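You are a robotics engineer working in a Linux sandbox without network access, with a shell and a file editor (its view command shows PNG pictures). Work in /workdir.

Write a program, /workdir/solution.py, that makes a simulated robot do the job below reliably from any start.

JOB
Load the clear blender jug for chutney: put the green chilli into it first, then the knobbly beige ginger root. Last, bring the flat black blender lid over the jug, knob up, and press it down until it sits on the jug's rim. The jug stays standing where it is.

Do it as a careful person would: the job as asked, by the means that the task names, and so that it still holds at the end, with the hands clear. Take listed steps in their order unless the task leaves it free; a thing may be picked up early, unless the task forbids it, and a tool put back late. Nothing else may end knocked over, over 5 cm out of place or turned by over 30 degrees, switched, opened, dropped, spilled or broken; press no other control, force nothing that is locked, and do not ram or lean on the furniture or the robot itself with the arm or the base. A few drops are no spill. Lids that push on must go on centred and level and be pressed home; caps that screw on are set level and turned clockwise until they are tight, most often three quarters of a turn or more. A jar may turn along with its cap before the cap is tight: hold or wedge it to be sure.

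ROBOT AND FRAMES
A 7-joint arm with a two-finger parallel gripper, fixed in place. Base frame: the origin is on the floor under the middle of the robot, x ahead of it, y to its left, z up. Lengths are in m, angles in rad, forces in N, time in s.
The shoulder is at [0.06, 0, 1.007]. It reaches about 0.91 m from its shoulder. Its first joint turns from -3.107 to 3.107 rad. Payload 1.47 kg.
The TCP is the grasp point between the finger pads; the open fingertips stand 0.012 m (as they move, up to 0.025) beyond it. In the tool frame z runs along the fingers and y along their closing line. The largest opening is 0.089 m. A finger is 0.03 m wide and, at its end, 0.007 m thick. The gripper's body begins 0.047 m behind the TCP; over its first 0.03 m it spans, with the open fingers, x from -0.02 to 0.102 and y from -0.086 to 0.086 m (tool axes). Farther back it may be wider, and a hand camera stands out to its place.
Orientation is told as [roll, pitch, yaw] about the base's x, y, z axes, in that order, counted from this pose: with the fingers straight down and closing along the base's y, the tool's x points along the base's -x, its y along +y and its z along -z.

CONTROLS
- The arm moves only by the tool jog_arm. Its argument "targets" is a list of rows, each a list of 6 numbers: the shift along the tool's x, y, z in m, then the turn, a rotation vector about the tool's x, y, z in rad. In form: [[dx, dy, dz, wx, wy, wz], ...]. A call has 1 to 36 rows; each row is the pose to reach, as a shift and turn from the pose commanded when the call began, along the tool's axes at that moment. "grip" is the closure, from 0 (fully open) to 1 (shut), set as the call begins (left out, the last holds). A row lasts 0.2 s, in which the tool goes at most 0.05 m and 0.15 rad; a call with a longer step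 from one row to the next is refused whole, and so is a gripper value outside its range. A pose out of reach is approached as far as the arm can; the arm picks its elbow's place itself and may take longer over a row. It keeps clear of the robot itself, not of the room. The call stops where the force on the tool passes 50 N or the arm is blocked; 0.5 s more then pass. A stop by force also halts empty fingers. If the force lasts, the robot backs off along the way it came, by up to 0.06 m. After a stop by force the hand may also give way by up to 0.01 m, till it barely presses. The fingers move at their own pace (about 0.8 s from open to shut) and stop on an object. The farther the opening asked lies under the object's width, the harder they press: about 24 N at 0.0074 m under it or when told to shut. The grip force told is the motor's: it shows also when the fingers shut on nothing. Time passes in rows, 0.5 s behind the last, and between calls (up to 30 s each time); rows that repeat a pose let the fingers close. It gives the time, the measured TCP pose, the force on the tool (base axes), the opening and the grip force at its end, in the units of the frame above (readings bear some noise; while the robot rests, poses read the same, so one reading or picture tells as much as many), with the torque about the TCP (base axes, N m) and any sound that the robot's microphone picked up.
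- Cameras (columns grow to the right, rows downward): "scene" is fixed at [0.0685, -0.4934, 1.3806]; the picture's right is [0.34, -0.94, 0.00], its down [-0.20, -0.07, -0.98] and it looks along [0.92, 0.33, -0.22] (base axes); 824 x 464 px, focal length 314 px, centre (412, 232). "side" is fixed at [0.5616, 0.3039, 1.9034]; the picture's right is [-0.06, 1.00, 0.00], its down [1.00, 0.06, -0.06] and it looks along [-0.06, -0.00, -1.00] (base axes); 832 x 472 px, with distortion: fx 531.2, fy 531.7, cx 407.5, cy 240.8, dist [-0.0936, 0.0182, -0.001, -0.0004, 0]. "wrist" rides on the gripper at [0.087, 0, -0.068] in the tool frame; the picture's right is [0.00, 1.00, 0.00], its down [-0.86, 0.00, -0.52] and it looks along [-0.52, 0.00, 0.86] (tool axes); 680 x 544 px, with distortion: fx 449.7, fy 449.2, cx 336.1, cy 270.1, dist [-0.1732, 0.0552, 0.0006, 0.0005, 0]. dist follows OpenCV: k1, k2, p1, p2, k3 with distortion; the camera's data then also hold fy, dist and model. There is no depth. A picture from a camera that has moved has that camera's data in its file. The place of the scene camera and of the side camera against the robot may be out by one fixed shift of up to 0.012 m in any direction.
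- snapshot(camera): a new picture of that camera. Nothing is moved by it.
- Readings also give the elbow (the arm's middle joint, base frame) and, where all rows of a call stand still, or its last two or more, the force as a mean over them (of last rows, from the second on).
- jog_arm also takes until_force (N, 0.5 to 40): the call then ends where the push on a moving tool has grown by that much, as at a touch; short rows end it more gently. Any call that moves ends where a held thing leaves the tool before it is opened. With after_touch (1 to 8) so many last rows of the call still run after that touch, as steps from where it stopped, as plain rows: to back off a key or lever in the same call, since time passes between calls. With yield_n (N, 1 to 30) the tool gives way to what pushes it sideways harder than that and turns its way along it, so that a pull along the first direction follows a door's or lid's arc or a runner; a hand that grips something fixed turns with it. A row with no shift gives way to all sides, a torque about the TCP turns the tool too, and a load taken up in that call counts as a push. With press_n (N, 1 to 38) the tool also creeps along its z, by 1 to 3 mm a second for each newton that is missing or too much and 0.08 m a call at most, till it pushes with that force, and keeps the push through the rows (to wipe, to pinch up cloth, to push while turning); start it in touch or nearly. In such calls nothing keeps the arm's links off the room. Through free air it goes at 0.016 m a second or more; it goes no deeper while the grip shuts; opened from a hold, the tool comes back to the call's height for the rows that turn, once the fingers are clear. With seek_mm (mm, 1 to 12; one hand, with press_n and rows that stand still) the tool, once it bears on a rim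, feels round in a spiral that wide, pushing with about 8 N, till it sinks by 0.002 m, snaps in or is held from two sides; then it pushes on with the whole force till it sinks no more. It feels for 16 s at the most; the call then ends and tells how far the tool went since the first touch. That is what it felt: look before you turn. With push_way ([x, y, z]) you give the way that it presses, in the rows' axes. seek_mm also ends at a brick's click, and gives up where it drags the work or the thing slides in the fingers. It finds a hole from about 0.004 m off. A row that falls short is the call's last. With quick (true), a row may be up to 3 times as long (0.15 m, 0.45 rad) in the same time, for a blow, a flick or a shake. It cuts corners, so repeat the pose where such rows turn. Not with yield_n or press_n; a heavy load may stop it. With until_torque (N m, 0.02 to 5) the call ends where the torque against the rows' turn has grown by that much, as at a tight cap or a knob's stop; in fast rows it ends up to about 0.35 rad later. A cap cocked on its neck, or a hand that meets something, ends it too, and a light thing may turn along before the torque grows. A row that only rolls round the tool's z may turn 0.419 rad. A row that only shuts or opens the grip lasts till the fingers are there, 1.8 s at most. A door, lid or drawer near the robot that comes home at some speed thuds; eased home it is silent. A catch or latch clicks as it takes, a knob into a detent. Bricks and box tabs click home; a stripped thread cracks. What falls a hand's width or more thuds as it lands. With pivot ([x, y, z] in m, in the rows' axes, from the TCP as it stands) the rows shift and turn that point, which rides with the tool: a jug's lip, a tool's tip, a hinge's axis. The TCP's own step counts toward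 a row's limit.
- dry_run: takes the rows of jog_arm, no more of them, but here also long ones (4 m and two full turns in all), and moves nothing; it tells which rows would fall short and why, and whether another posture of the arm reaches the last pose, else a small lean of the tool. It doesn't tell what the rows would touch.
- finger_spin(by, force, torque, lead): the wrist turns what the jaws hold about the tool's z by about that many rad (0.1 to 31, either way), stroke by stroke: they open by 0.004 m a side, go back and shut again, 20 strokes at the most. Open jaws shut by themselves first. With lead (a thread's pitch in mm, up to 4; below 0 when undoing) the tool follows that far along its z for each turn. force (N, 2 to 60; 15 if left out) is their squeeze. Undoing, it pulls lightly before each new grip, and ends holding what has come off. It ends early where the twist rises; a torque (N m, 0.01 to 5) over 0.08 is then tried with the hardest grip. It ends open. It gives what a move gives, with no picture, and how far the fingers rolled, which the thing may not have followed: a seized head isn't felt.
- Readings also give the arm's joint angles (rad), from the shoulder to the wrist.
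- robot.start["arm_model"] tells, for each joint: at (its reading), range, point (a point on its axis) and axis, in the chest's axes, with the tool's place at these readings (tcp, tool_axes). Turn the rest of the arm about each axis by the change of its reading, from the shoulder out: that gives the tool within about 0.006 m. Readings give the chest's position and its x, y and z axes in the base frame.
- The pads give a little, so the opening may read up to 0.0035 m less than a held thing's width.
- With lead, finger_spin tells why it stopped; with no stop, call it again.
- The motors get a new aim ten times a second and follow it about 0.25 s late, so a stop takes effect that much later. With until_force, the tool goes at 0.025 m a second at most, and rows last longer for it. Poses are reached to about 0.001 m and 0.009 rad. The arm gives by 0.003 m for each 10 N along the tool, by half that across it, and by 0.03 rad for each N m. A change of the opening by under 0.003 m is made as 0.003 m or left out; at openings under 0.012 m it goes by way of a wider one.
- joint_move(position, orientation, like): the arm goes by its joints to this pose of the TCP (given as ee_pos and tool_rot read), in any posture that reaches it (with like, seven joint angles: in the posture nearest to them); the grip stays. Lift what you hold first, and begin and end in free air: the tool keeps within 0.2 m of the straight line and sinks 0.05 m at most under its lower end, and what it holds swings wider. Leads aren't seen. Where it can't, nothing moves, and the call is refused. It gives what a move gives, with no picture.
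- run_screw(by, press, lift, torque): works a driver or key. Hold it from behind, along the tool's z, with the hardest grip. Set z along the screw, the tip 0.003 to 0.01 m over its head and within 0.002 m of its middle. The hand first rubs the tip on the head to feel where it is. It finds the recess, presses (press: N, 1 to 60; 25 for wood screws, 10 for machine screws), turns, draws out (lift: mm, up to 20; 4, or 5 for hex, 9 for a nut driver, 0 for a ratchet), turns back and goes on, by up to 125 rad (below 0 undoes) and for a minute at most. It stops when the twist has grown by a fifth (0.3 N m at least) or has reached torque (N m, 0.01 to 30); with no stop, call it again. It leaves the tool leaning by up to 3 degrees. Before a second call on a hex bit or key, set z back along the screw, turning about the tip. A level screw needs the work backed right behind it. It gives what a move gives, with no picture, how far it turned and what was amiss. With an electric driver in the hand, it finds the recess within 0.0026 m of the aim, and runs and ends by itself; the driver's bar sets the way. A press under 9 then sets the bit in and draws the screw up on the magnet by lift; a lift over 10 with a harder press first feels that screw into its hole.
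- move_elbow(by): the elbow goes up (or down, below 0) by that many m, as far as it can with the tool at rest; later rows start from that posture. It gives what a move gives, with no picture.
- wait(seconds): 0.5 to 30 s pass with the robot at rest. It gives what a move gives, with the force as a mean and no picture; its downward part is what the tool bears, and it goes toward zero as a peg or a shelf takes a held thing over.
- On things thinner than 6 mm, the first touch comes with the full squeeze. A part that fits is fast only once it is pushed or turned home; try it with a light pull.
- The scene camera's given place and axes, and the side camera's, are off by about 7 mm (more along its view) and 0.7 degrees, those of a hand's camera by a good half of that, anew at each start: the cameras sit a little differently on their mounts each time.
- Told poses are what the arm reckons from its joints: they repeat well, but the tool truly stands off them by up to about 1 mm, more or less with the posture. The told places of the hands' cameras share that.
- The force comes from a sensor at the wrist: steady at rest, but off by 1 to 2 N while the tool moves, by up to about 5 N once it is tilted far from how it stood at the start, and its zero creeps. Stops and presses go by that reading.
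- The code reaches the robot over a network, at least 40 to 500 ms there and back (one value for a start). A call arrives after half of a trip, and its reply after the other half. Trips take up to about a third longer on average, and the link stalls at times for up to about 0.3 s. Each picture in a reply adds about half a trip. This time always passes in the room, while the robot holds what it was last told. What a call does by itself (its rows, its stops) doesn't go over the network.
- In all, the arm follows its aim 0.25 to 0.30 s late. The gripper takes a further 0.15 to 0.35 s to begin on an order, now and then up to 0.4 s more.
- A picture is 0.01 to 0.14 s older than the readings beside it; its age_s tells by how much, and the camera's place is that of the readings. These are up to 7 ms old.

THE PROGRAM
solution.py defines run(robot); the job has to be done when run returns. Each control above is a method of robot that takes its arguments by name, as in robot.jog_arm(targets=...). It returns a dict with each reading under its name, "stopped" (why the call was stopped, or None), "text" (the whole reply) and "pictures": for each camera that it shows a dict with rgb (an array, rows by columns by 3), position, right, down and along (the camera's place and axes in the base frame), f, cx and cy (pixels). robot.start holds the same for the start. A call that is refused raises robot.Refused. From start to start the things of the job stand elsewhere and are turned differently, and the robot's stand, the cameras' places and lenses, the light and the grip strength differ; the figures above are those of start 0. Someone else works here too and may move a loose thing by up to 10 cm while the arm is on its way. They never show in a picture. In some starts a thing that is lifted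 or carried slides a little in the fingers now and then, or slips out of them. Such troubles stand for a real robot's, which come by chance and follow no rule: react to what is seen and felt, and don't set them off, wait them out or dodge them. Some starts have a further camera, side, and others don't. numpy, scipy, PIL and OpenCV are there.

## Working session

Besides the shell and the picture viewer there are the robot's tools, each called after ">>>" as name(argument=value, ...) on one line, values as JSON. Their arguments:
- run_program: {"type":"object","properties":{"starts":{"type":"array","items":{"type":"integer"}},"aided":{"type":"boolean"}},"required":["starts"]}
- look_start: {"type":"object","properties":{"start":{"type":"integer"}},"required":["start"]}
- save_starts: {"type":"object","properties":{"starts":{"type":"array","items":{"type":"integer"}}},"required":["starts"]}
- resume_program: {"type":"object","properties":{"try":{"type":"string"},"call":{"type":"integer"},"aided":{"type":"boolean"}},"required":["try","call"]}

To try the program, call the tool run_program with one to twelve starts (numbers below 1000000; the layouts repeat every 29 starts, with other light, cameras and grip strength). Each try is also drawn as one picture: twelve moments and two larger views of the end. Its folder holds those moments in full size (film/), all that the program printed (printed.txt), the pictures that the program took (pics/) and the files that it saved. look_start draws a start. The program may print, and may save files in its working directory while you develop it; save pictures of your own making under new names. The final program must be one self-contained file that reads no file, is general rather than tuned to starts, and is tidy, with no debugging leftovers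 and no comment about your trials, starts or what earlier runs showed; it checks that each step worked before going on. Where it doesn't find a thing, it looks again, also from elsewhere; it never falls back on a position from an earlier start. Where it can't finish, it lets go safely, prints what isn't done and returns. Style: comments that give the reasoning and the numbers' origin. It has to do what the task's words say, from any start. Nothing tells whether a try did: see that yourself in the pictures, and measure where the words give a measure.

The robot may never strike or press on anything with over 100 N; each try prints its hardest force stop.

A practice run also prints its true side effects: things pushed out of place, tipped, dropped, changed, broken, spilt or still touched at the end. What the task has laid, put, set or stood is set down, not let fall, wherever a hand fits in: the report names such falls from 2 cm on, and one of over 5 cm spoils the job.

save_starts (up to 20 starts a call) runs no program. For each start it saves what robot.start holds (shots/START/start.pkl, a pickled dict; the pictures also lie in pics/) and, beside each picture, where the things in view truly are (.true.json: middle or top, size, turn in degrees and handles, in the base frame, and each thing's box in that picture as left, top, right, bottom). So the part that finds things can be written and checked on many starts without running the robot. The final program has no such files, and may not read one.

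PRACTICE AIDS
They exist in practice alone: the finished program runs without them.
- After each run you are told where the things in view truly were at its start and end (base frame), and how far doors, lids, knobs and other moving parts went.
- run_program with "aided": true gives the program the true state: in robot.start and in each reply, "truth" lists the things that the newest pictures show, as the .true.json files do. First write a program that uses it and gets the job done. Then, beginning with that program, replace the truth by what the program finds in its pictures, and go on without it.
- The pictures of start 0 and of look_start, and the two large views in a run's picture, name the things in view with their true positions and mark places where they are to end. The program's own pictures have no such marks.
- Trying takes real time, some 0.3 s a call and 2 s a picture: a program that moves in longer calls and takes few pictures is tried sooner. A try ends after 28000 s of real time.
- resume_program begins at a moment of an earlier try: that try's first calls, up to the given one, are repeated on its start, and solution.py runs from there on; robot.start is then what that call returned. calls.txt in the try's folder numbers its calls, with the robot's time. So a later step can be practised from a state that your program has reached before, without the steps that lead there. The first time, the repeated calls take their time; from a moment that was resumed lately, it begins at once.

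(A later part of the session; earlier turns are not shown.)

View /workdir/v/s86.png

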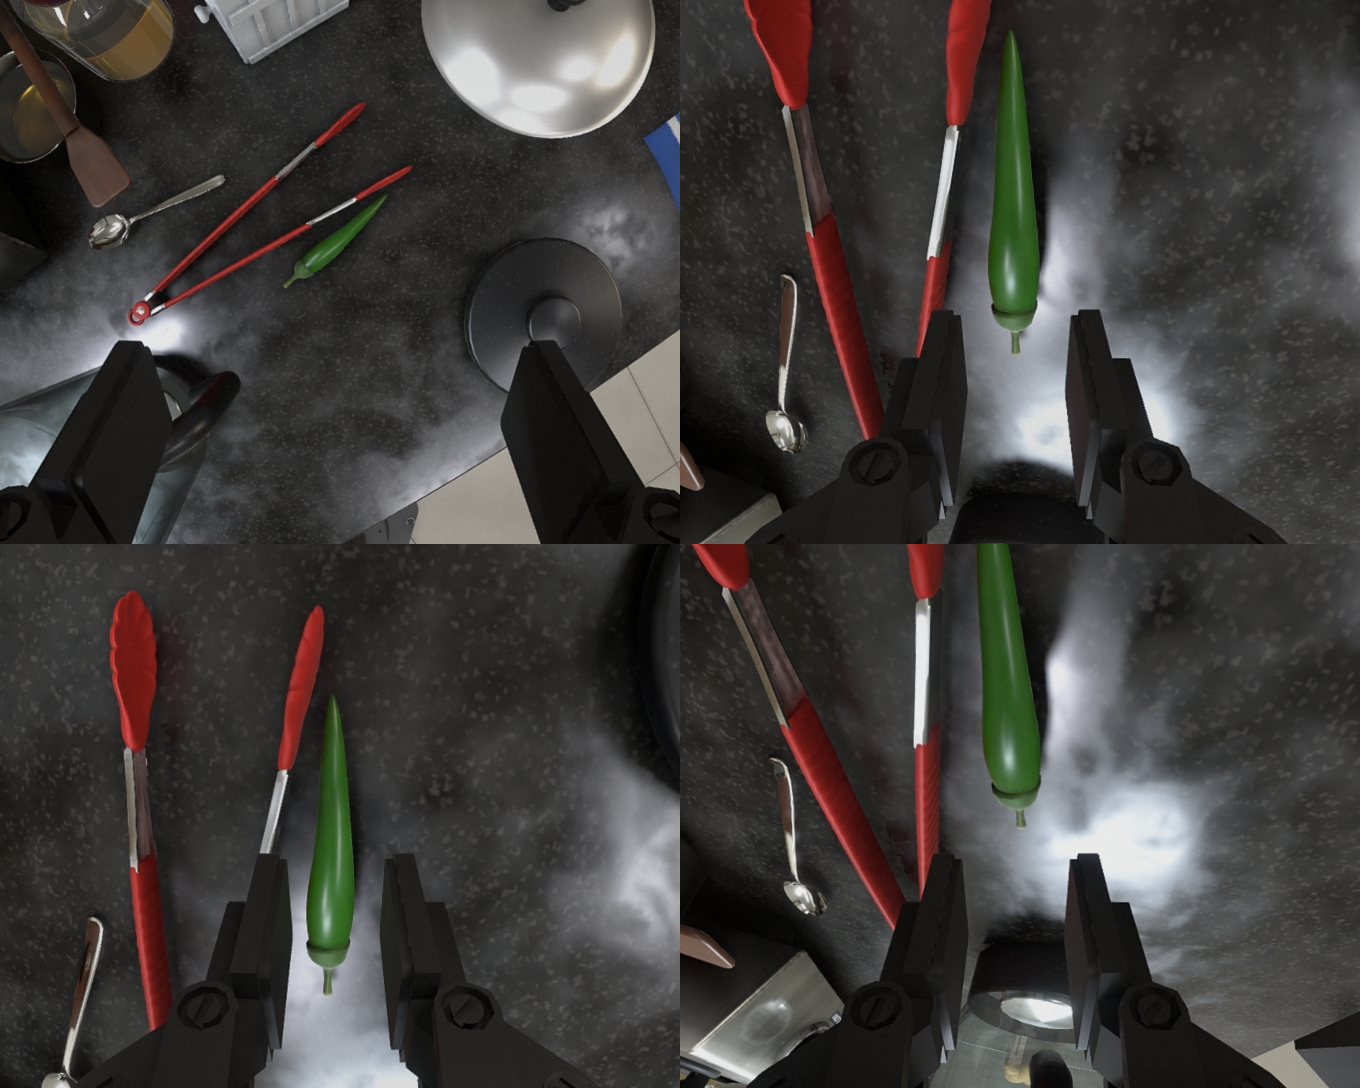

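>>> run_program(starts=[100,101,102,103,104,105,106,107,108,109], aided=false)

```text
start 100: the program ran to its end; ended at 189 s after 100 calls; force stops 0; side effects: none; picture: runs/039_start100/film.png
truly, at the start (base frame, m): chilli middle [0.711, 0.275, 0.81], turned -33.0 degrees; blender jug middle [0.555, 0.379, 0.903], turned -45.0 degrees; ginger root middle [0.224, 0.663, 0.814], turned 170.0 degrees; blender lid middle [0.68, 0.089, 0.819], turned 68.0 degrees
truly, at the end (base frame, m): chilli middle [0.555, 0.39, 0.853], turned 46.0 degrees; blender jug middle [0.555, 0.379, 0.903], turned -45.0 degrees; ginger root middle [0.531, 0.406, 0.848], turned -150.0 degrees; blender lid middle [0.538, 0.397, 1.012], turned 100.0 degrees; tongs middle [0.736, 0.347, 0.815], turned -42.0 degrees; oil spoon middle [0.718, 0.435, 0.807], turned 127.0 degrees; right burner knob middle [0.574, 0.611, 0.881], turned to 0.0 degrees (shut 0.0, open 170.0)
truly, parts that move: right burner knob turns from 0 (shut) to 170 (open) degrees: 0 at the start, 0 to 0 on the way, 0 at the end; spice rack drawer slides from 0 (shut) to 70 (open) mm: 0 at the start, 0 to 0 on the way, 0 at the end; middle burner knob turns from 0 (shut) to 170 (open) degrees: 0 at the start, 0 to 0 on the way, 0 at the end; left burner knob turns from 0 (shut) to 170 (open) degrees: 0 at the start, 0 to 0 on the way, 0 at the end; top right drawers drawer slides from 0 (shut) to 475 (open) mm: 0 at the start, 0 to 0 on the way, 0 at the end; second right drawers drawer slides from 0 (shut) to 475 (open) mm: 0 at the start, 0 to 0 on the way, 0 at the end; right pot cupboard door turns from 0 (shut) to 108 (open) degrees: 0 at the start, 0 to 0 on the way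, 0 at the end; kitchen scale tare button slides from 0 (shut) to 2 (open) mm: -0 at the start, -0 to -0 on the way, -0 at the end
the fingers didn't come down on both sides of the chilli
the chilli is in the jug
the ginger is in the jug
the lid sits on the jug's rim
done: the chilli and the ginger are in the jug and its lid is on

start 101: the program ran to its end; ended at 172 s after 93 calls; force stops 0; side effects: none; picture: runs/039_start101/film.png
truly, at the start (base frame, m): chilli middle [0.545, 0.245, 0.81], turned -13.0 degrees; blender jug middle [0.467, 0.476, 0.903], turned 144.0 degrees; ginger root middle [0.169, 0.521, 0.814], turned -45.0 degrees; blender lid middle [0.67, 0.074, 0.819], turned 41.0 degrees
truly, at the end (base frame, m): chilli middle [0.492, 0.47, 0.853], turned 67.0 degrees; blender jug middle [0.467, 0.476, 0.903], turned 144.0 degrees; ginger root middle [0.47, 0.476, 0.853], turned -118.0 degrees; blender lid middle [0.486, 0.461, 1.012], turned 82.0 degrees; right burner knob middle [0.575, 0.611, 0.881], turned to 0.0 degrees (shut 0.0, open 170.0); tongs middle [0.735, 0.346, 0.815], turned -42.0 degrees; oil spoon middle [0.718, 0.435, 0.807], turned 127.0 degrees
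truly, parts that move: right burner knob turns from 0 (shut) to 170 (open) degrees: 0 at the start, 0 to 0 on the way, 0 at the end; right pot cupboard door turns from 0 (shut) to 108 (open) degrees: 0 at the start, 0 to 0 on the way, 0 at the end; middle burner knob turns from 0 (shut) to 170 (open) degrees: 0 at the start, 0 to 0 on the way, 0 at the end; left burner knob turns from 0 (shut) to 170 (open) degrees: 0 at the start, 0 to 0 on the way, 0 at the end; left pot cupboard door turns from 0 (shut) to 108 (open) degrees: 0 at the start, 0 to 0 on the way, 0 at the end; top right drawers drawer slides from 0 (shut) to 475 (open) mm: 0 at the start, 0 to 0 on the way, 0 at the end; second right drawers drawer slides from 0 (shut) to 475 (open) mm: 0 at the start, 0 to 0 on the way, 0 at the end
the chilli is in the jug
the ginger is in the jug
the lid sits on the jug's rim
done: the chilli and the ginger are in the jug and its lid is on

start 102: the program ran to its end; ended at 227 s after 109 calls; force stops 0; side effects: none; picture: runs/039_start102/film.png
truly, at the start (base frame, m): chilli middle [0.558, 0.237, 0.81], turned 141.0 degrees; blender jug middle [0.626, 0.308, 0.903], turned -45.0 degrees; ginger root middle [0.377, 0.503, 0.814], turned -86.0 degrees; blender lid middle [0.725, 0.069, 0.819], turned -9.0 degrees
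truly, at the end (base frame, m): chilli middle [0.615, 0.331, 0.851], turned -128.0 degrees; blender jug middle [0.626, 0.308, 0.903], turned -45.0 degrees; ginger root middle [0.595, 0.338, 0.852], turned -127.0 degrees; blender lid middle [0.607, 0.326, 1.012], turned 16.0 degrees; tongs middle [0.806, 0.276, 0.815], turned -42.0 degrees; oil spoon middle [0.788, 0.364, 0.807], turned 127.0 degrees; right burner knob middle [0.645, 0.54, 0.881], turned to 0.0 degrees (shut 0.0, open 170.0)
truly, parts that move: right burner knob turns from 0 (shut) to 170 (open) degrees: 0 at the start, 0 to 0 on the way, 0 at the end; middle burner knob turns from 0 (shut) to 170 (open) degrees: 0 at the start, 0 to 0 on the way, 0 at the end; right pot cupboard door turns from 0 (shut) to 108 (open) degrees: 0 at the start, 0 to 0 on the way, 0 at the end; left pot cupboard door turns from 0 (shut) to 108 (open) degrees: 0 at the start, 0 to 0 on the way, 0 at the end; left burner knob turns from 0 (shut) to 170 (open) degrees: 0 at the start, 0 to 0 on the way, 0 at the end; top right drawers drawer slides from 0 (shut) to 475 (open) mm: 0 at the start, 0 to 0 on the way, 0 at the end; second right drawers drawer slides from 0 (shut) to 475 (open) mm: 0 at the start, 0 to 0 on the way, 0 at the end
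the chilli has to be taken anew, by a better hold
the chilli is in the jug
the ginger is in the jug
the lid sits on the jug's rim
done: the chilli and the ginger are in the jug and its lid is on

start 103: the program ran to its end; ended at 218 s after 116 calls; force stops 0; side effects: none; picture: runs/039_start103/film.png
truly, at the start (base frame, m): chilli middle [0.424, 0.215, 0.81], turned 0.0 degrees; blender jug middle [0.555, 0.308, 0.903], turned -45.0 degrees; ginger root middle [0.241, 0.448, 0.814], turned -35.0 degrees; blender lid middle [0.673, 0.092, 0.819], turned -60.0 degrees
truly, at the end (base frame, m): chilli middle [0.522, 0.339, 0.853], turned 73.0 degrees; blender jug middle [0.555, 0.308, 0.903], turned -45.0 degrees; ginger root middle [0.548, 0.316, 0.849], turned 54.0 degrees; blender lid middle [0.539, 0.327, 1.012], turned -36.0 degrees; tongs middle [0.735, 0.276, 0.815], turned -42.0 degrees; oil spoon middle [0.718, 0.364, 0.807], turned 127.0 degrees; right burner knob middle [0.574, 0.54, 0.881], turned to 0.0 degrees (shut 0.0, open 170.0)
truly, parts that move: right burner knob turns from 0 (shut) to 170 (open) degrees: 0 at the start, 0 to 0 on the way, 0 at the end; middle burner knob turns from 0 (shut) to 170 (open) degrees: 0 at the start, 0 to 0 on the way, 0 at the end; right pot cupboard door turns from 0 (shut) to 108 (open) degrees: 0 at the start, 0 to 0 on the way, 0 at the end; left pot cupboard door turns from 0 (shut) to 108 (open) degrees: 0 at the start, 0 to 0 on the way, 0 at the end; left burner knob turns from 0 (shut) to 170 (open) degrees: 0 at the start, 0 to 0 on the way, 0 at the end; top right drawers drawer slides from 0 (shut) to 475 (open) mm: 0 at the start, 0 to 0 on the way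, 0 at the end; spice rack drawer slides from 0 (shut) to 70 (open) mm: 0 at the start, 0 to 0 on the way, 0 at the end; second right drawers drawer slides from 0 (shut) to 475 (open) mm: 0 at the start, 0 to 0 on the way, 0 at the end
the chilli is in the jug
a move was stopped: stopped in row 3: the held thing left the tool; the commanded pose is now the measured one
the ginger is in the jug
a move was stopped: stopped in row 3: the held thing left the tool; the commanded pose is now the measured one
the lid sits on the jug's rim
done: the chilli and the ginger are in the jug and its lid is on

start 104: the program ran to its end; ended at 185 s after 87 calls; force stops 0; side effects: none; picture: runs/039_start104/film.png
truly, at the start (base frame, m): chilli middle [0.611, 0.32, 0.81], turned 40.0 degrees; blender jug middle [0.482, 0.442, 0.903], turned -134.0 degrees; ginger root middle [0.363, 0.531, 0.814], turned 160.0 degrees; blender lid middle [0.685, 0.093, 0.819], turned -67.0 degrees
truly, at the end (base frame, m): chilli middle [0.507, 0.467, 0.852], turned 63.0 degrees; blender jug middle [0.482, 0.442, 0.903], turned -134.0 degrees; ginger root middle [0.485, 0.461, 0.853], turned 67.0 degrees; blender lid middle [0.5, 0.461, 1.012], turned -30.0 degrees; right burner knob middle [0.574, 0.611, 0.881], turned to 0.0 degrees (shut 0.0, open 170.0); tongs middle [0.735, 0.347, 0.815], turned -42.0 degrees; oil spoon middle [0.718, 0.435, 0.807], turned 127.0 degrees
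truly, parts that move: right burner knob turns from 0 (shut) to 170 (open) degrees: 0 at the start, 0 to 0 on the way, 0 at the end; spice rack drawer slides from 0 (shut) to 70 (open) mm: 0 at the start, 0 to 0 on the way, 0 at the end; right pot cupboard door turns from 0 (shut) to 108 (open) degrees: 0 at the start, 0 to 0 on the way, 0 at the end; left pot cupboard door turns from 0 (shut) to 108 (open) degrees: 0 at the start, 0 to 0 on the way, 0 at the end; top right drawers drawer slides from 0 (shut) to 475 (open) mm: 0 at the start, 0 to 0 on the way, 0 at the end; second right drawers drawer slides from 0 (shut) to 475 (open) mm: 0 at the start, 0 to 0 on the way, 0 at the end; kitchen scale tare button slides from 0 (shut) to 2 (open) mm: -0 at the start, -0 to -0 on the way, -0 at the end
the chilli is in the jug
the ginger is in the jug
the lid sits on the jug's rim
done: the chilli and the ginger are in the jug and its lid is on

start 105: the program ran to its end; ended at 158 s after 88 calls; force stops 0; side effects: none; picture: runs/039_start105/film.png
truly, at the start (base frame, m): chilli middle [0.404, 0.336, 0.81], turned -14.0 degrees; blender jug middle [0.626, 0.308, 0.903], turned -45.0 degrees; ginger root middle [0.465, 0.436, 0.814], turned -119.0 degrees; blender lid middle [0.73, 0.119, 0.819], turned -51.0 degrees
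truly, at the end (base frame, m): chilli middle [0.627, 0.317, 0.854], turned 42.0 degrees; blender jug middle [0.626, 0.308, 0.903], turned -45.0 degrees; ginger root middle [0.604, 0.341, 0.85], turned -161.0 degrees; blender lid middle [0.607, 0.326, 1.012], turned -31.0 degrees; tongs middle [0.806, 0.276, 0.815], turned -42.0 degrees; oil spoon middle [0.788, 0.364, 0.807], turned 127.0 degrees; right burner knob middle [0.645, 0.54, 0.881], turned to 0.0 degrees (shut 0.0, open 170.0)
truly, parts that move: right burner knob turns from 0 (shut) to 170 (open) degrees: 0 at the start, 0 to 0 on the way, 0 at the end; middle burner knob turns from 0 (shut) to 170 (open) degrees: 0 at the start, 0 to 0 on the way, 0 at the end; left pot cupboard door turns from 0 (shut) to 108 (open) degrees: 0 at the start, 0 to 0 on the way, 0 at the end; top right drawers drawer slides from 0 (shut) to 475 (open) mm: 0 at the start, 0 to 0 on the way, 0 at the end; spice rack drawer slides from 0 (shut) to 70 (open) mm: 0 at the start, 0 to 0 on the way, 0 at the end; right pot cupboard door turns from 0 (shut) to 108 (open) degrees: 0 at the start, 0 to 0 on the way, 0 at the end
the chilli is in the jug
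the ginger is in the jug
the lid sits on the jug's rim
done: the chilli and the ginger are in the jug and its lid is on

start 106: the program ran to its end; ended at 216 s after 119 calls; force stops 0; side effects: none; picture: runs/039_start106/film.png
truly, at the start (base frame, m): chilli middle [0.497, 0.243, 0.81], turned -125.0 degrees; blender jug middle [0.371, 0.378, 0.903], turned -13.0 degrees; ginger root middle [0.18, 0.449, 0.814], turned -106.0 degrees; blender lid middle [0.704, 0.006, 0.819], turned 64.0 degrees
truly, at the end (base frame, m): chilli middle [0.361, 0.376, 0.851], turned -156.0 degrees; blender jug middle [0.371, 0.378, 0.903], turned -13.0 degrees; ginger root middle [0.334, 0.39, 0.85], turned -117.0 degrees; blender lid middle [0.347, 0.384, 1.012], turned 128.0 degrees; right burner knob middle [0.574, 0.54, 0.881], turned to 0.0 degrees (shut 0.0, open 170.0)
truly, parts that move: right burner knob turns from 0 (shut) to 170 (open) degrees: 0 at the start, 0 to 0 on the way, 0 at the end; middle burner knob turns from 0 (shut) to 170 (open) degrees: 0 at the start, 0 to 0 on the way, 0 at the end; right pot cupboard door turns from 0 (shut) to 108 (open) degrees: 0 at the start, 0 to 0 on the way, 0 at the end; left pot cupboard door turns from 0 (shut) to 108 (open) degrees: 0 at the start, 0 to 0 on the way, 0 at the end; left burner knob turns from 0 (shut) to 170 (open) degrees: 0 at the start, 0 to 0 on the way, 0 at the end; top right drawers drawer slides from 0 (shut) to 475 (open) mm: 0 at the start, 0 to 0 on the way, 0 at the end; second right drawers drawer slides from 0 (shut) to 475 (open) mm: 0 at the start, 0 to 0 on the way, 0 at the end; kitchen scale tare button slides from 0 (shut) to 2 (open) mm: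 -0 at the start, -0 to -0 on the way, -0 at the end
the chilli is in the jug
the ginger isn't where it was
the ginger is in the jug
a move was stopped: stopped in row 7: the held thing left the tool; the commanded pose is now the measured one
the lid sits on the jug's rim
done: the chilli and the ginger are in the jug and its lid is on

start 107: the program ran to its end; ended at 652 s after 347 calls; force stops 0; side effects: none; picture: runs/039_start107/film.png
truly, at the start (base frame, m): chilli middle [0.486, 0.14, 0.81], turned 158.0 degrees; blender jug middle [0.555, 0.308, 0.903], turned -45.0 degrees; ginger root middle [0.407, 0.441, 0.814], turned 72.0 degrees; blender lid middle [0.676, -0.028, 0.819], turned 46.0 degrees
truly, at the end (base frame, m): chilli middle [0.543, 0.333, 0.851], turned -143.0 degrees; blender jug middle [0.555, 0.308, 0.903], turned -45.0 degrees; ginger root middle [0.595, 0.459, 0.816], turned 58.0 degrees; blender lid middle [0.676, -0.028, 0.819], turned 46.0 degrees; lid middle [0.873, 0.431, 0.94], turned -27.0 degrees; paprika jar middle [0.944, 0.315, 1.045], turned -135.0 degrees; lid middle [0.94, 0.311, 0.957], turned -135.0 degrees; lid middle [1.007, 0.379, 1.079], turned -135.0 degrees; wooden spatula middle [0.799, 0.454, 0.869], turned -133.0 degrees; black pepper jar middle [1.007, 0.379, 1.045], turned -135.0 degrees; cinnamon jar middle [0.94, 0.311, 0.923], turned -135.0 degrees; oil jar middle [0.873, 0.431, 0.874], turned -27.0 degrees; lid middle [0.997, 0.368, 0.957], turned -135.0 degrees; lid middle [0.954, 0.442, 0.913], turned -45.0 degrees; iron turner middle [0.754, 0.6, 0.968], turned -100.0 degrees; spice rack middle [1.005, 0.379, 0.951], turned -45.0 degrees
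truly, parts that move: right burner knob turns from 0 (shut) to 170 (open) degrees: 0 at the start, 0 to 3.1 on the way, -0 at the end; middle burner knob turns from 0 (shut) to 170 (open) degrees: 0 at the start, 0 to 0 on the way, 0 at the end
the chilli is in the jug
the ginger isn't where it was
the ginger has to be taken anew, by a better hold
the ginger has to be taken anew, by a better hold
the ginger has to be taken anew, by a better hold
the ginger has to be taken anew, by a better hold
the ginger has to be taken anew, by a better hold
the ginger isn't where it was
the ginger isn't where it was
the ginger has to be taken anew, by a better hold
the fingers didn't come down on both sides of the ginger
the ginger isn't where it was
the fingers didn't come down on both sides of the ginger
the fingers didn't come down on both sides of the ginger
the ginger has to be taken anew, by a better hold
the fingers didn't come down on both sides of the ginger
looking for the ginger
looking for the ginger
stopped, because the ginger doesn't show whole from above; not done: put the ginger into the jug, press the lid onto the jug

start 108: the program ran to its end; ended at 159 s after 88 calls; force stops 0; side effects: none; picture: runs/039_start108/film.png
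truly, at the start (base frame, m): chilli middle [0.418, 0.294, 0.81], turned -86.0 degrees; blender jug middle [0.424, 0.475, 0.903], turned 134.0 degrees; ginger root middle [0.238, 0.467, 0.814], turned -18.0 degrees; blender lid middle [0.679, 0.102, 0.819], turned -86.0 degrees
truly, at the end (base frame, m): chilli middle [0.43, 0.471, 0.853], turned 70.0 degrees; blender jug middle [0.424, 0.475, 0.903], turned 134.0 degrees; ginger root middle [0.452, 0.449, 0.849], turned 60.0 degrees; blender lid middle [0.443, 0.458, 1.012], turned -46.0 degrees; right burner knob middle [0.61, 0.575, 0.881], turned to 0.0 degrees (shut 0.0, open 170.0)
truly, parts that move: right burner knob turns from 0 (shut) to 170 (open) degrees: 0 at the start, 0 to 0 on the way, 0 at the end; middle burner knob turns from 0 (shut) to 170 (open) degrees: 0 at the start, 0 to 0 on the way, 0 at the end; left pot cupboard door turns from 0 (shut) to 108 (open) degrees: 0 at the start, 0 to 0 on the way, 0 at the end; right pot cupboard door turns from 0 (shut) to 108 (open) degrees: 0 at the start, 0 to 0 on the way, 0 at the end; left burner knob turns from 0 (shut) to 170 (open) degrees: 0 at the start, 0 to 0 on the way, 0 at the end; top right drawers drawer slides from 0 (shut) to 475 (open) mm: 0 at the start, 0 to 0 on the way, 0 at the end
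the chilli is in the jug
the ginger is in the jug
the lid sits on the jug's rim
done: the chilli and the ginger are in the jug and its lid is on

start 109: the program ran to its end; ended at 174 s after 98 calls; force stops 0; side effects: none; picture: runs/039_start109/film.png
truly, at the start (base frame, m): chilli middle [0.462, 0.29, 0.81], turned 165.0 degrees; blender jug middle [0.555, 0.379, 0.903], turned -45.0 degrees; ginger root middle [0.3, 0.407, 0.814], turned 175.0 degrees; blender lid middle [0.668, 0.101, 0.819], turned -16.0 degrees
truly, at the end (base frame, m): chilli middle [0.546, 0.399, 0.85], turned -150.0 degrees; blender jug middle [0.555, 0.379, 0.903], turned -45.0 degrees; ginger root middle [0.533, 0.405, 0.857], turned 165.0 degrees; blender lid middle [0.538, 0.397, 1.012], turned 15.0 degrees; tongs middle [0.735, 0.347, 0.815], turned -42.0 degrees; oil spoon middle [0.718, 0.435, 0.807], turned 127.0 degrees; right burner knob middle [0.574, 0.611, 0.881], turned to 0.0 degrees (shut 0.0, open 170.0); paprika jar middle [0.944, 0.386, 1.045], turned -135.0 degrees
truly, parts that move: right burner knob turns from 0 (shut) to 170 (open) degrees: 0 at the start, 0 to 0 on the way, 0 at the end; right pot cupboard door turns from 0 (shut) to 108 (open) degrees: 0 at the start, 0 to 0 on the way, 0 at the end; left pot cupboard door turns from 0 (shut) to 108 (open) degrees: 0 at the start, 0 to 0 on the way, 0 at the end; top right drawers drawer slides from 0 (shut) to 475 (open) mm: 0 at the start, 0 to 0 on the way, 0 at the end; second right drawers drawer slides from 0 (shut) to 475 (open) mm: 0 at the start, 0 to 0 on the way, 0 at the end
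the chilli is in the jug
the ginger isn't where it was
the ginger is in the jug
the lid sits on the jug's rim
done: the chilli and the ginger are in the jug and its lid is on
```

View /workdir/runs/039_start107/film.png

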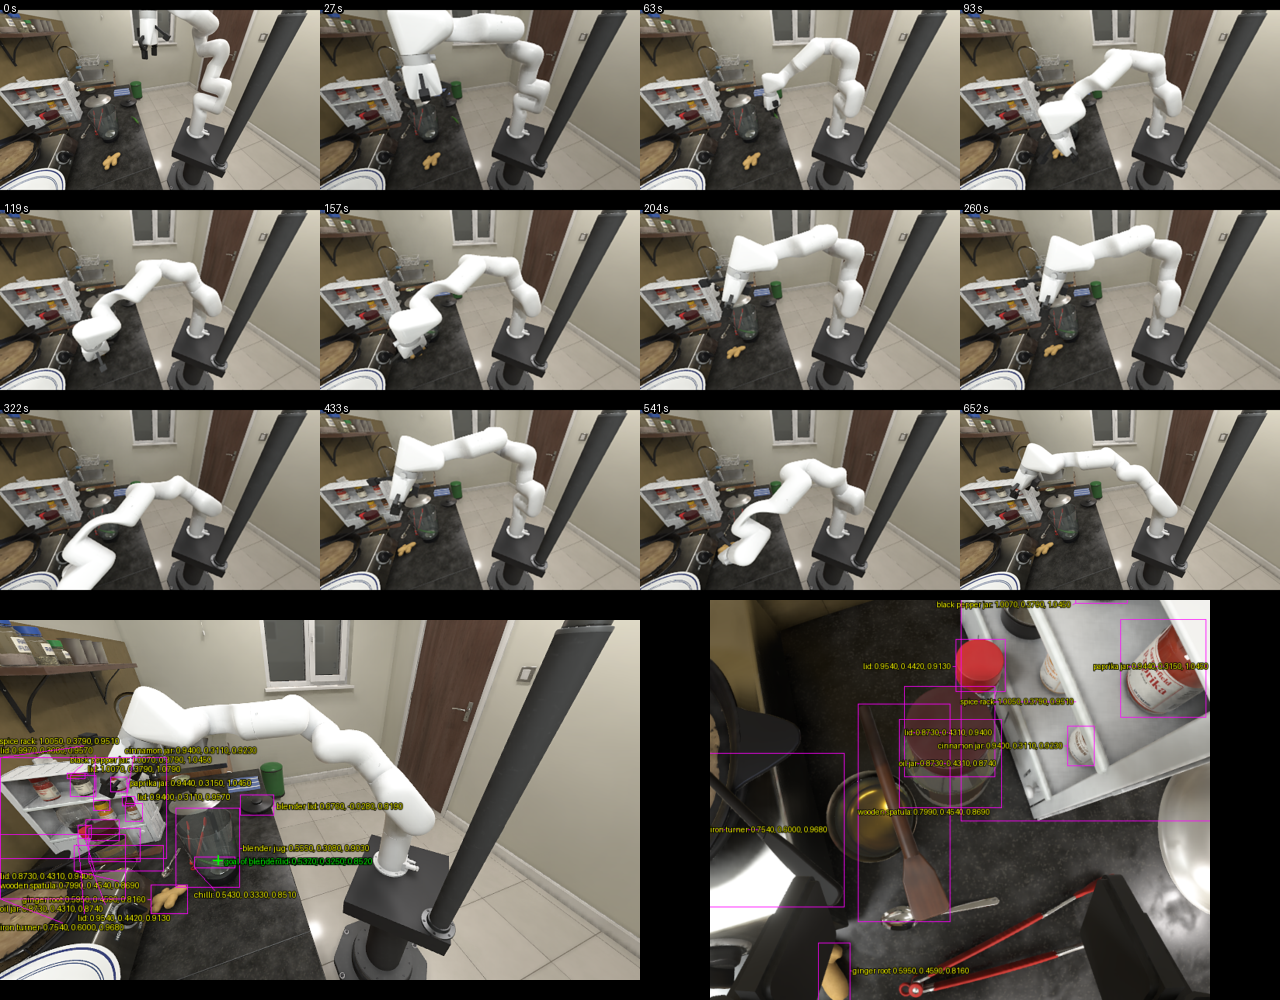

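```bash
cd /workdir && ls runs/039_start107/pics/*wrist.png | xargs -n1 basename | tr '\n' ' '; cat dev/rec.py; cat dev/lg.sh; cat dev/ed.py; cat dev/hook_food.py; ls dev
```

```text
000_wrist.png 003_wrist.png 006_wrist.png 008_wrist.png 010_wrist.png 013_wrist.png 015_wrist.png 018_wrist.png 021_wrist.png 024_wrist.png 031_wrist.png 034_wrist.png 045_wrist.png 053_wrist.png 055_wrist.png 060_wrist.png 065_wrist.png 068_wrist.png 074_wrist.png 076_wrist.png 088_wrist.png 093_wrist.png 096_wrist.png 107_wrist.png 113_wrist.png 116_wrist.png 128_wrist.png 134_wrist.png 137_wrist.png 167_wrist.png 173_wrist.png 175_wrist.png 207_wrist.png 213_wrist.png 217_wrist.png 223_wrist.png 227_wrist.png 232_wrist.png 234_wrist.png 263_wrist.png 267_wrist.png 274_wrist.png 279_wrist.png 283_wrist.png 288_wrist.png 294_wrist.png 299_wrist.png 305_wrist.png 311_wrist.png 313_wrist.png 334_wrist.png 336_wrist.png 338_wrist.png 344_wrist.png 350_wrist.png 353_wrist.png 355_wrist.png 357_wrist.png 360_wrist.png 362_wrist.png 364_wrist.png 366_wrist.png 368_wrist.png 370_wrist.png 373_wrist.png 376_wrist.png 378_wrist.png 380_wrist.png 382_wrist.png 385_wrist.png 387_wrist.png 390_wrist.png import pickle,glob,sys,numpy as np
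def load(d): return pickle.load(open('/workdir/runs/%s/rec.pkl'%d,'rb'))
import cv2
sys.path.insert(0,'/workdir')
def pic(r,n): return r['log'][n-1][2]['pictures']['wrist']
def show(items,out,cols=3,scale=0.75):
    ims=[]
    for d,n in items:
        im=pic(load(d) if isinstance(d,str) else d,n)['rgb'].copy()
        im=np.ascontiguousarray((255*(im/255.)**0.7).astype(np.uint8))
        cv2.putText(im,'%s %d'%(d if isinstance(d,str) else '',n),(5,20),0,0.7,(255,255,0),2); ims.append(im)
    grid(ims,out,cols,scale)
def grid(ims,out,cols=3,scale=0.75):
    ims=[cv2.resize(i,None,fx=scale,fy=scale,interpolation=cv2.INTER_AREA) for i in ims]
    while len(ims)%cols: ims.append(np.zeros_like(ims[0]))
    cv2.imwrite('/workdir/v/'+out,np.vstack([np.hstack(ims[i:i+cols]) for i in range(0,len(ims),cols)])[...,::-1])
import importlib.util
def core():
    sp=importlib.util.spec_from_file_location('core','/workdir/dev/core.py'); m=importlib.util.module_from_spec(sp); sp.loader.exec_module(m); return m
class Refused(Exception): pass
class Replay:
    """feeds recorded replies to the program"""
    Refused=Refused
    def __init__(s,r): s.start=r['start']; s.log=r['log']; s.n=0
    def __getattr__(s,name):
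        def call(**kw):
            n,k,rep=s.log[s.n]; s.n+=1
            assert n==name,(s.n,n,name)
            if isinstance(rep,str): raise Refused(rep)
            return rep
        return call
def surveyed(d,C):
    """a Job after the survey of this run (cached)"""
    import os
    r=load(d); rb=Replay(r); job=C.Job(rb); f='/workdir/runs/%s/survey.pkl'%d
    if os.path.exists(f):
        job.__dict__.update(pickle.load(open(f,'rb'))); job.views=[view(C,r,job,i+1) for i,l in enumerate(r['log']) if l[0]=='snapshot' and i<17]
    else:
        job.survey(0); pickle.dump({k:getattr(job,k) for k in ('mount','top','grey','jug','handle','places')},open(f,'wb'))
    return r,job
def view(C,r,job,n):
    k=n-2
    while isinstance(r['log'][k][2],str) or 'ee_pos' not in r['log'][k][2]: k-=1
    job.arm.note(r['log'][k][2])
    return C.View(pic(r,n),job.arm.pose,job.arm.gap,job.mount)
def truth(r,n,name):
    for t in r['log'][n-1][2].get('truth') or []:
        if t['name']==name: return t
class Stop(BaseException): pass
def state(d,upto,hook=None,src='/workdir/dev/core.py'):
    """the Job's fields just after call upto of that run (cached); needs the code that made the run"""
    import os,types
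    f='/workdir/runs/%s/state%d.pkl'%(d,upto); r=load(d)
    if not os.path.exists(f):
        m=types.ModuleType('m'); exec(open(src).read()+(open(hook).read() if hook else ''),m.__dict__); m.print=lambda *a:None
        r2=dict(r); r2['log']=r['log'][:upto]+[('stop',0,0)]; rb=Replay(r2); rb.truth={}; job=m.Job(rb); m.Job=lambda robot:job
        try: m.run(rb)
        except (AssertionError,TypeError) as e: assert rb.n>=upto,(rb.n,e)
        pickle.dump({k:v for k,v in job.__dict__.items() if k not in('robot','arm','views')},open(f,'wb'))
    C=core(); r,job=surveyed(d,C); job.__dict__.update(pickle.load(open(f,'rb')))
    k=upto-1
    while isinstance(r['log'][k][2],str) or 'ee_pos' not in r['log'][k][2]: k-=1
    job.arm.note(r['log'][k][2])
    class Fake:
        Refused=Refused
        def dry_run(s,**k): return {}
    job.arm.robot=Fake()
    return C,r,job
#!/bin/bash
# lg.sh run pattern before after [keep]
grep -m${6:-1} -B$3 -A$4 -- "$2" /workdir/runs/$1/log.txt | sed "s/jog_ {.targets.: //; s/'until_force': 3.5/uf/; s/\('grip': [0-9]\.[0-9][0-9]\)[0-9]*/\1/; s/stopped in row \([0-9]*\): the force on the tool changed.*/TOUCH r\1/" | python3 -c "
import sys,re
keep='$5' or 'chi gin lid jug'
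for l in sys.stdin:
    for k in ('chi','gin','lid','jug'):
        if k not in keep: l=re.sub(k+r'\[\S* ?','',l)
    print(l.rstrip()[:200])"
"""tiny edit helper: replace a def/method by name or exact text"""
import re
P='/workdir/dev/core.py'
def rd(): return open(P).read()
def sub(a,b,n=1):
    s=rd(); assert s.count(a)==n,(s.count(a),a); open(P,'w').write(s.replace(a,b))
def fn(name,new):
    s=rd(); m=list(re.finditer(r'^( *)def %s\('%name,s,re.M)); m=[x for x in m if len(x.group(1))<=4]; assert len(m)==1,(name,len(m)); m=m[0]
    ind=len(m.group(1)); lines=s[m.start():].split('\n'); k=1
    while k<len(lines) and (not lines[k].strip() or len(lines[k])-len(lines[k].lstrip())>ind): k+=1
    while not lines[k-1].strip(): k-=1
    rest=lines[k:]
    if not new.strip():
        while rest and not rest[0].strip(): rest.pop(0)
        open(P,'w').write(s[:m.start()]+'\n'.join(rest)); return
    open(P,'w').write(s[:m.start()]+new.strip('\n')+'\n'+'\n'.join(rest))

# ---- dev hook: let the foods fall at chosen places on their way
_drop = Job.drop_food
_cnt = {}
def _drop_food(self, name):
    arm = self.arm
    _cnt[name] = _cnt.get(name, 0) + 1
    rng = np.random.default_rng(int(1e6 * abs(self.top)) + _cnt[name] + 10 * len(name))
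    if _cnt[name] > 4:
        return _drop(self, name)
    gap = min(arm.gap + 0.016, FULL_GAP)
    goal, = self.choose([(moved(p, UP * (h - p[2])),) for p, h in self.plan_drops(name, gap)], lambda p: p)
    way = self.low_route(goal) or self.route(arm.pose, goal)
    poses = steps([arm.pose, *way], 0.01, 0.04)
    ok = np.flatnonzero((np.linalg.norm(poses[:, :2] - self.jug[:2], axis=1) > 0.07) & (poses[:, 2] > self.top + 0.15))
    k = ok[int(rng.uniform(0.7, 1) * len(ok))]
    arm.follow([*poses[2:k:3], poses[k]])
    arm.set_gap(FULL_GAP)
    print("DROP", name, np.round(arm.pose[:3] - self.jug, 3), round(np.linalg.norm((arm.pose[:3] - self.jug)[:2]), 3), "inset", round(inset(self.edge, arm.pose), 2))
    raise Setback("test drop")
Job.drop_food = _drop_food
_plan = Job.plan_grasps
def _plan_grasps(self, food, tried, cramped):
    t = self.robot.truth.get('chilli' if food.name == 'chilli' else 'ginger root')
    print("PLAN", np.round(food.middle, 3), t and (t['centre'], t['tilt']), round(np.linalg.norm((food.middle - self.jug)[:2]), 3))
    return _plan(self, food, tried, cramped)
Job.plan_grasps = _plan_grasps
Job.close_jug = lambda self: None
base.py
cal.pkl
core.py
core_v1.py
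core_v2.py
core_v3.py
core_v4.py
core_v5.py
core_v6.py
core_v7_debug.py
core_v8.py
e1.py
e2.py
e3.py
ed.py
ex1.py
ex2.py
ex3.py
ex4.py
ex5.py
ex6.py
hook_food.py
hook_lid.py
lg.sh
load.py
mp.py
ms.sh
p1.py
p2.py
p3.py
p4.py
p5.py
p6.py
p7.py
p8.py
p9.py
rec.py
t1.py
t10.py
t11.py
t12.py
t13.py
t14.py
t15.py
t2.py
t3.py
t4.py
t5.py
t6.py
t7.py
t8.py
t9.py
vis.py
wrap.py
```

```bash
cd /workdir && cp dev/core.py dev/core_v9.py && cat dev/core.py dev/wrap.py > solution.py && python - <<'E'
from PIL import Image
ns=['060','065','068','074','076','088','093','096','107','113','116','128']
ims=[Image.open(f'runs/039_start107/pics/{n}_wrist.png').resize((453,363)) for n in ns]
o=Image.new('RGB',(4*453,3*363))
for i,m in enumerate(ims): o.paste(m,((i%4)*453,(i//4)*363))
o.save('v/s107.png')
E
```

```text
(no output)
```

View /workdir/v/s107.png

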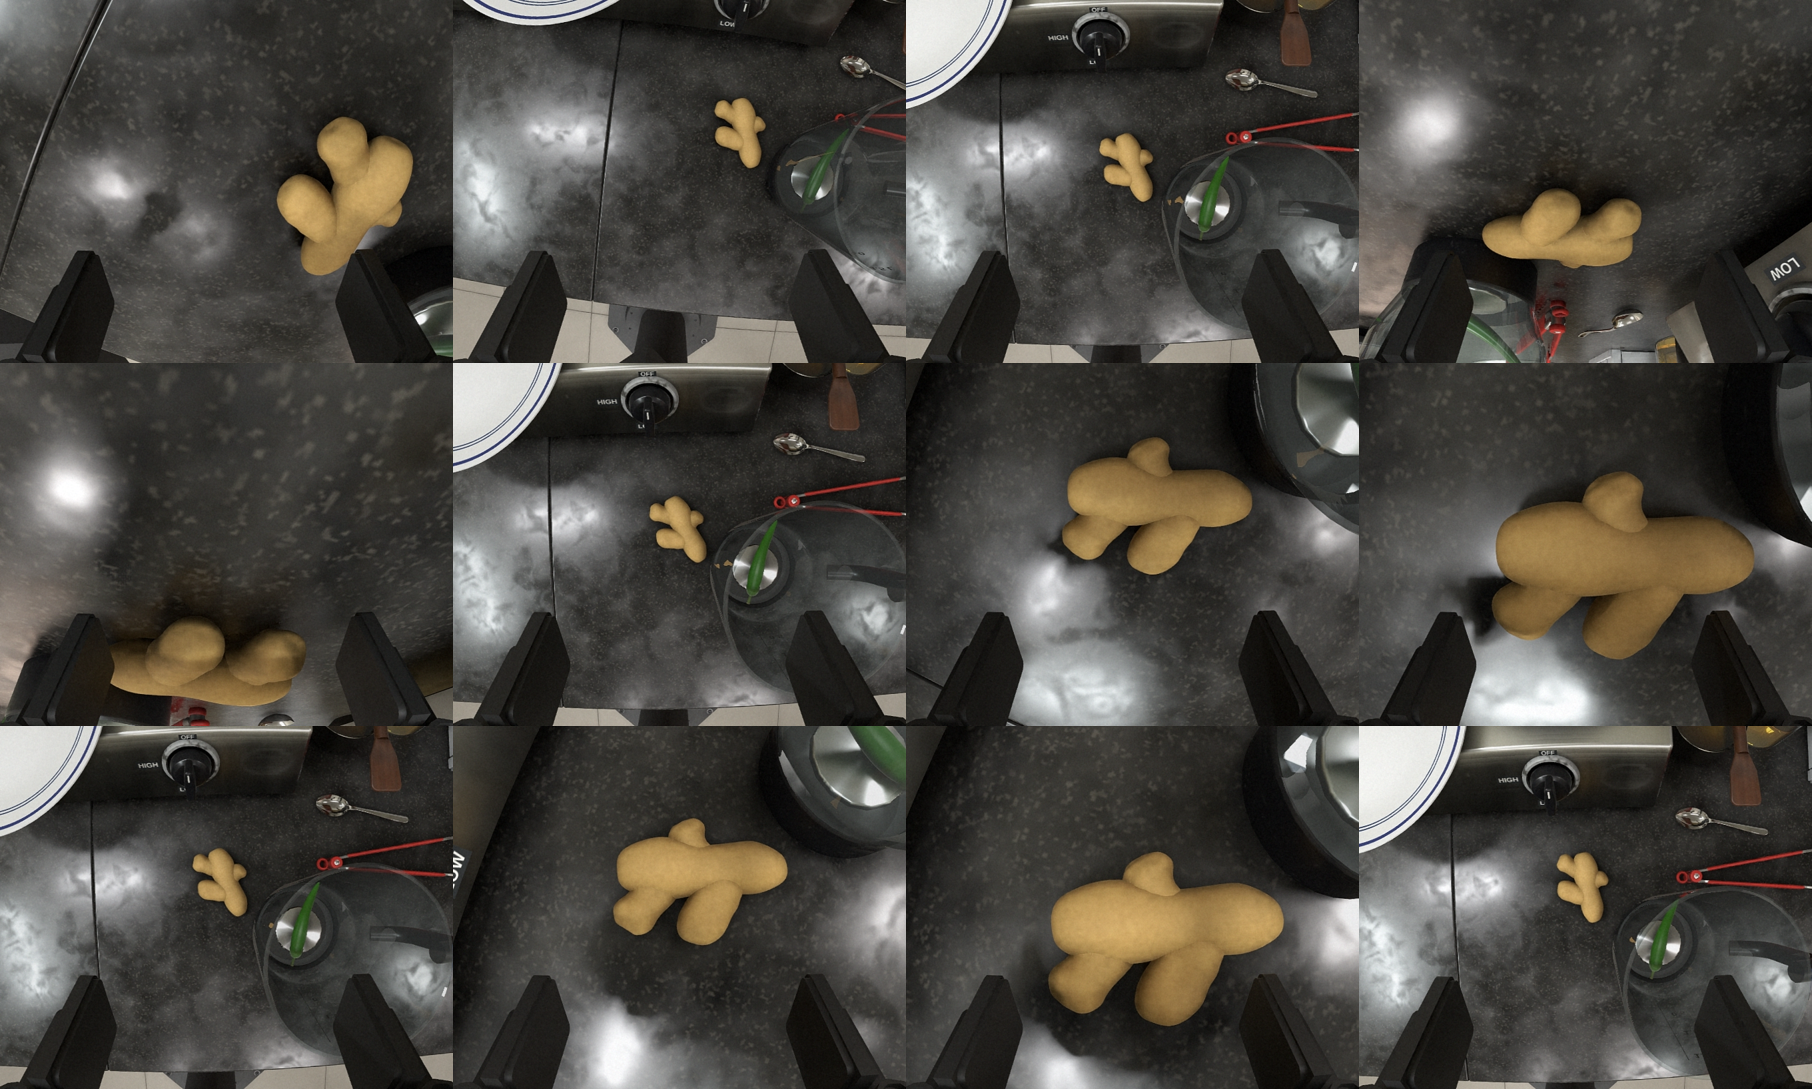

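>>> run_program(starts=[107], aided=true)

```text
start 107: the program ran to its end; ended at 208 s after 125 calls; force stops 0; side effects: none; picture: runs/040_start107/film.png
truly, at the start (base frame, m): chilli middle [0.486, 0.14, 0.81], turned 158.0 degrees; blender jug middle [0.555, 0.308, 0.903], turned -45.0 degrees; ginger root middle [0.407, 0.441, 0.814], turned 72.0 degrees; blender lid middle [0.676, -0.028, 0.819], turned 46.0 degrees
truly, at the end (base frame, m): chilli middle [0.533, 0.341, 0.851], turned -130.0 degrees; blender jug middle [0.555, 0.308, 0.903], turned -45.0 degrees; ginger root middle [0.55, 0.314, 0.851], turned 59.0 degrees; blender lid middle [0.538, 0.326, 1.012], turned 79.0 degrees; tongs middle [0.735, 0.276, 0.815], turned -42.0 degrees; oil spoon middle [0.718, 0.364, 0.807], turned 127.0 degrees; right burner knob middle [0.574, 0.54, 0.881], turned to 0.0 degrees (shut 0.0, open 170.0)
truly, parts that move: right burner knob turns from 0 (shut) to 170 (open) degrees: 0 at the start, 0 to 0 on the way, 0 at the end; middle burner knob turns from 0 (shut) to 170 (open) degrees: 0 at the start, 0 to 0 on the way, 0 at the end; top right drawers drawer slides from 0 (shut) to 475 (open) mm: 0 at the start, 0 to 0 on the way, 0 at the end
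done: the chilli and the ginger are in the jug and its lid is on
```

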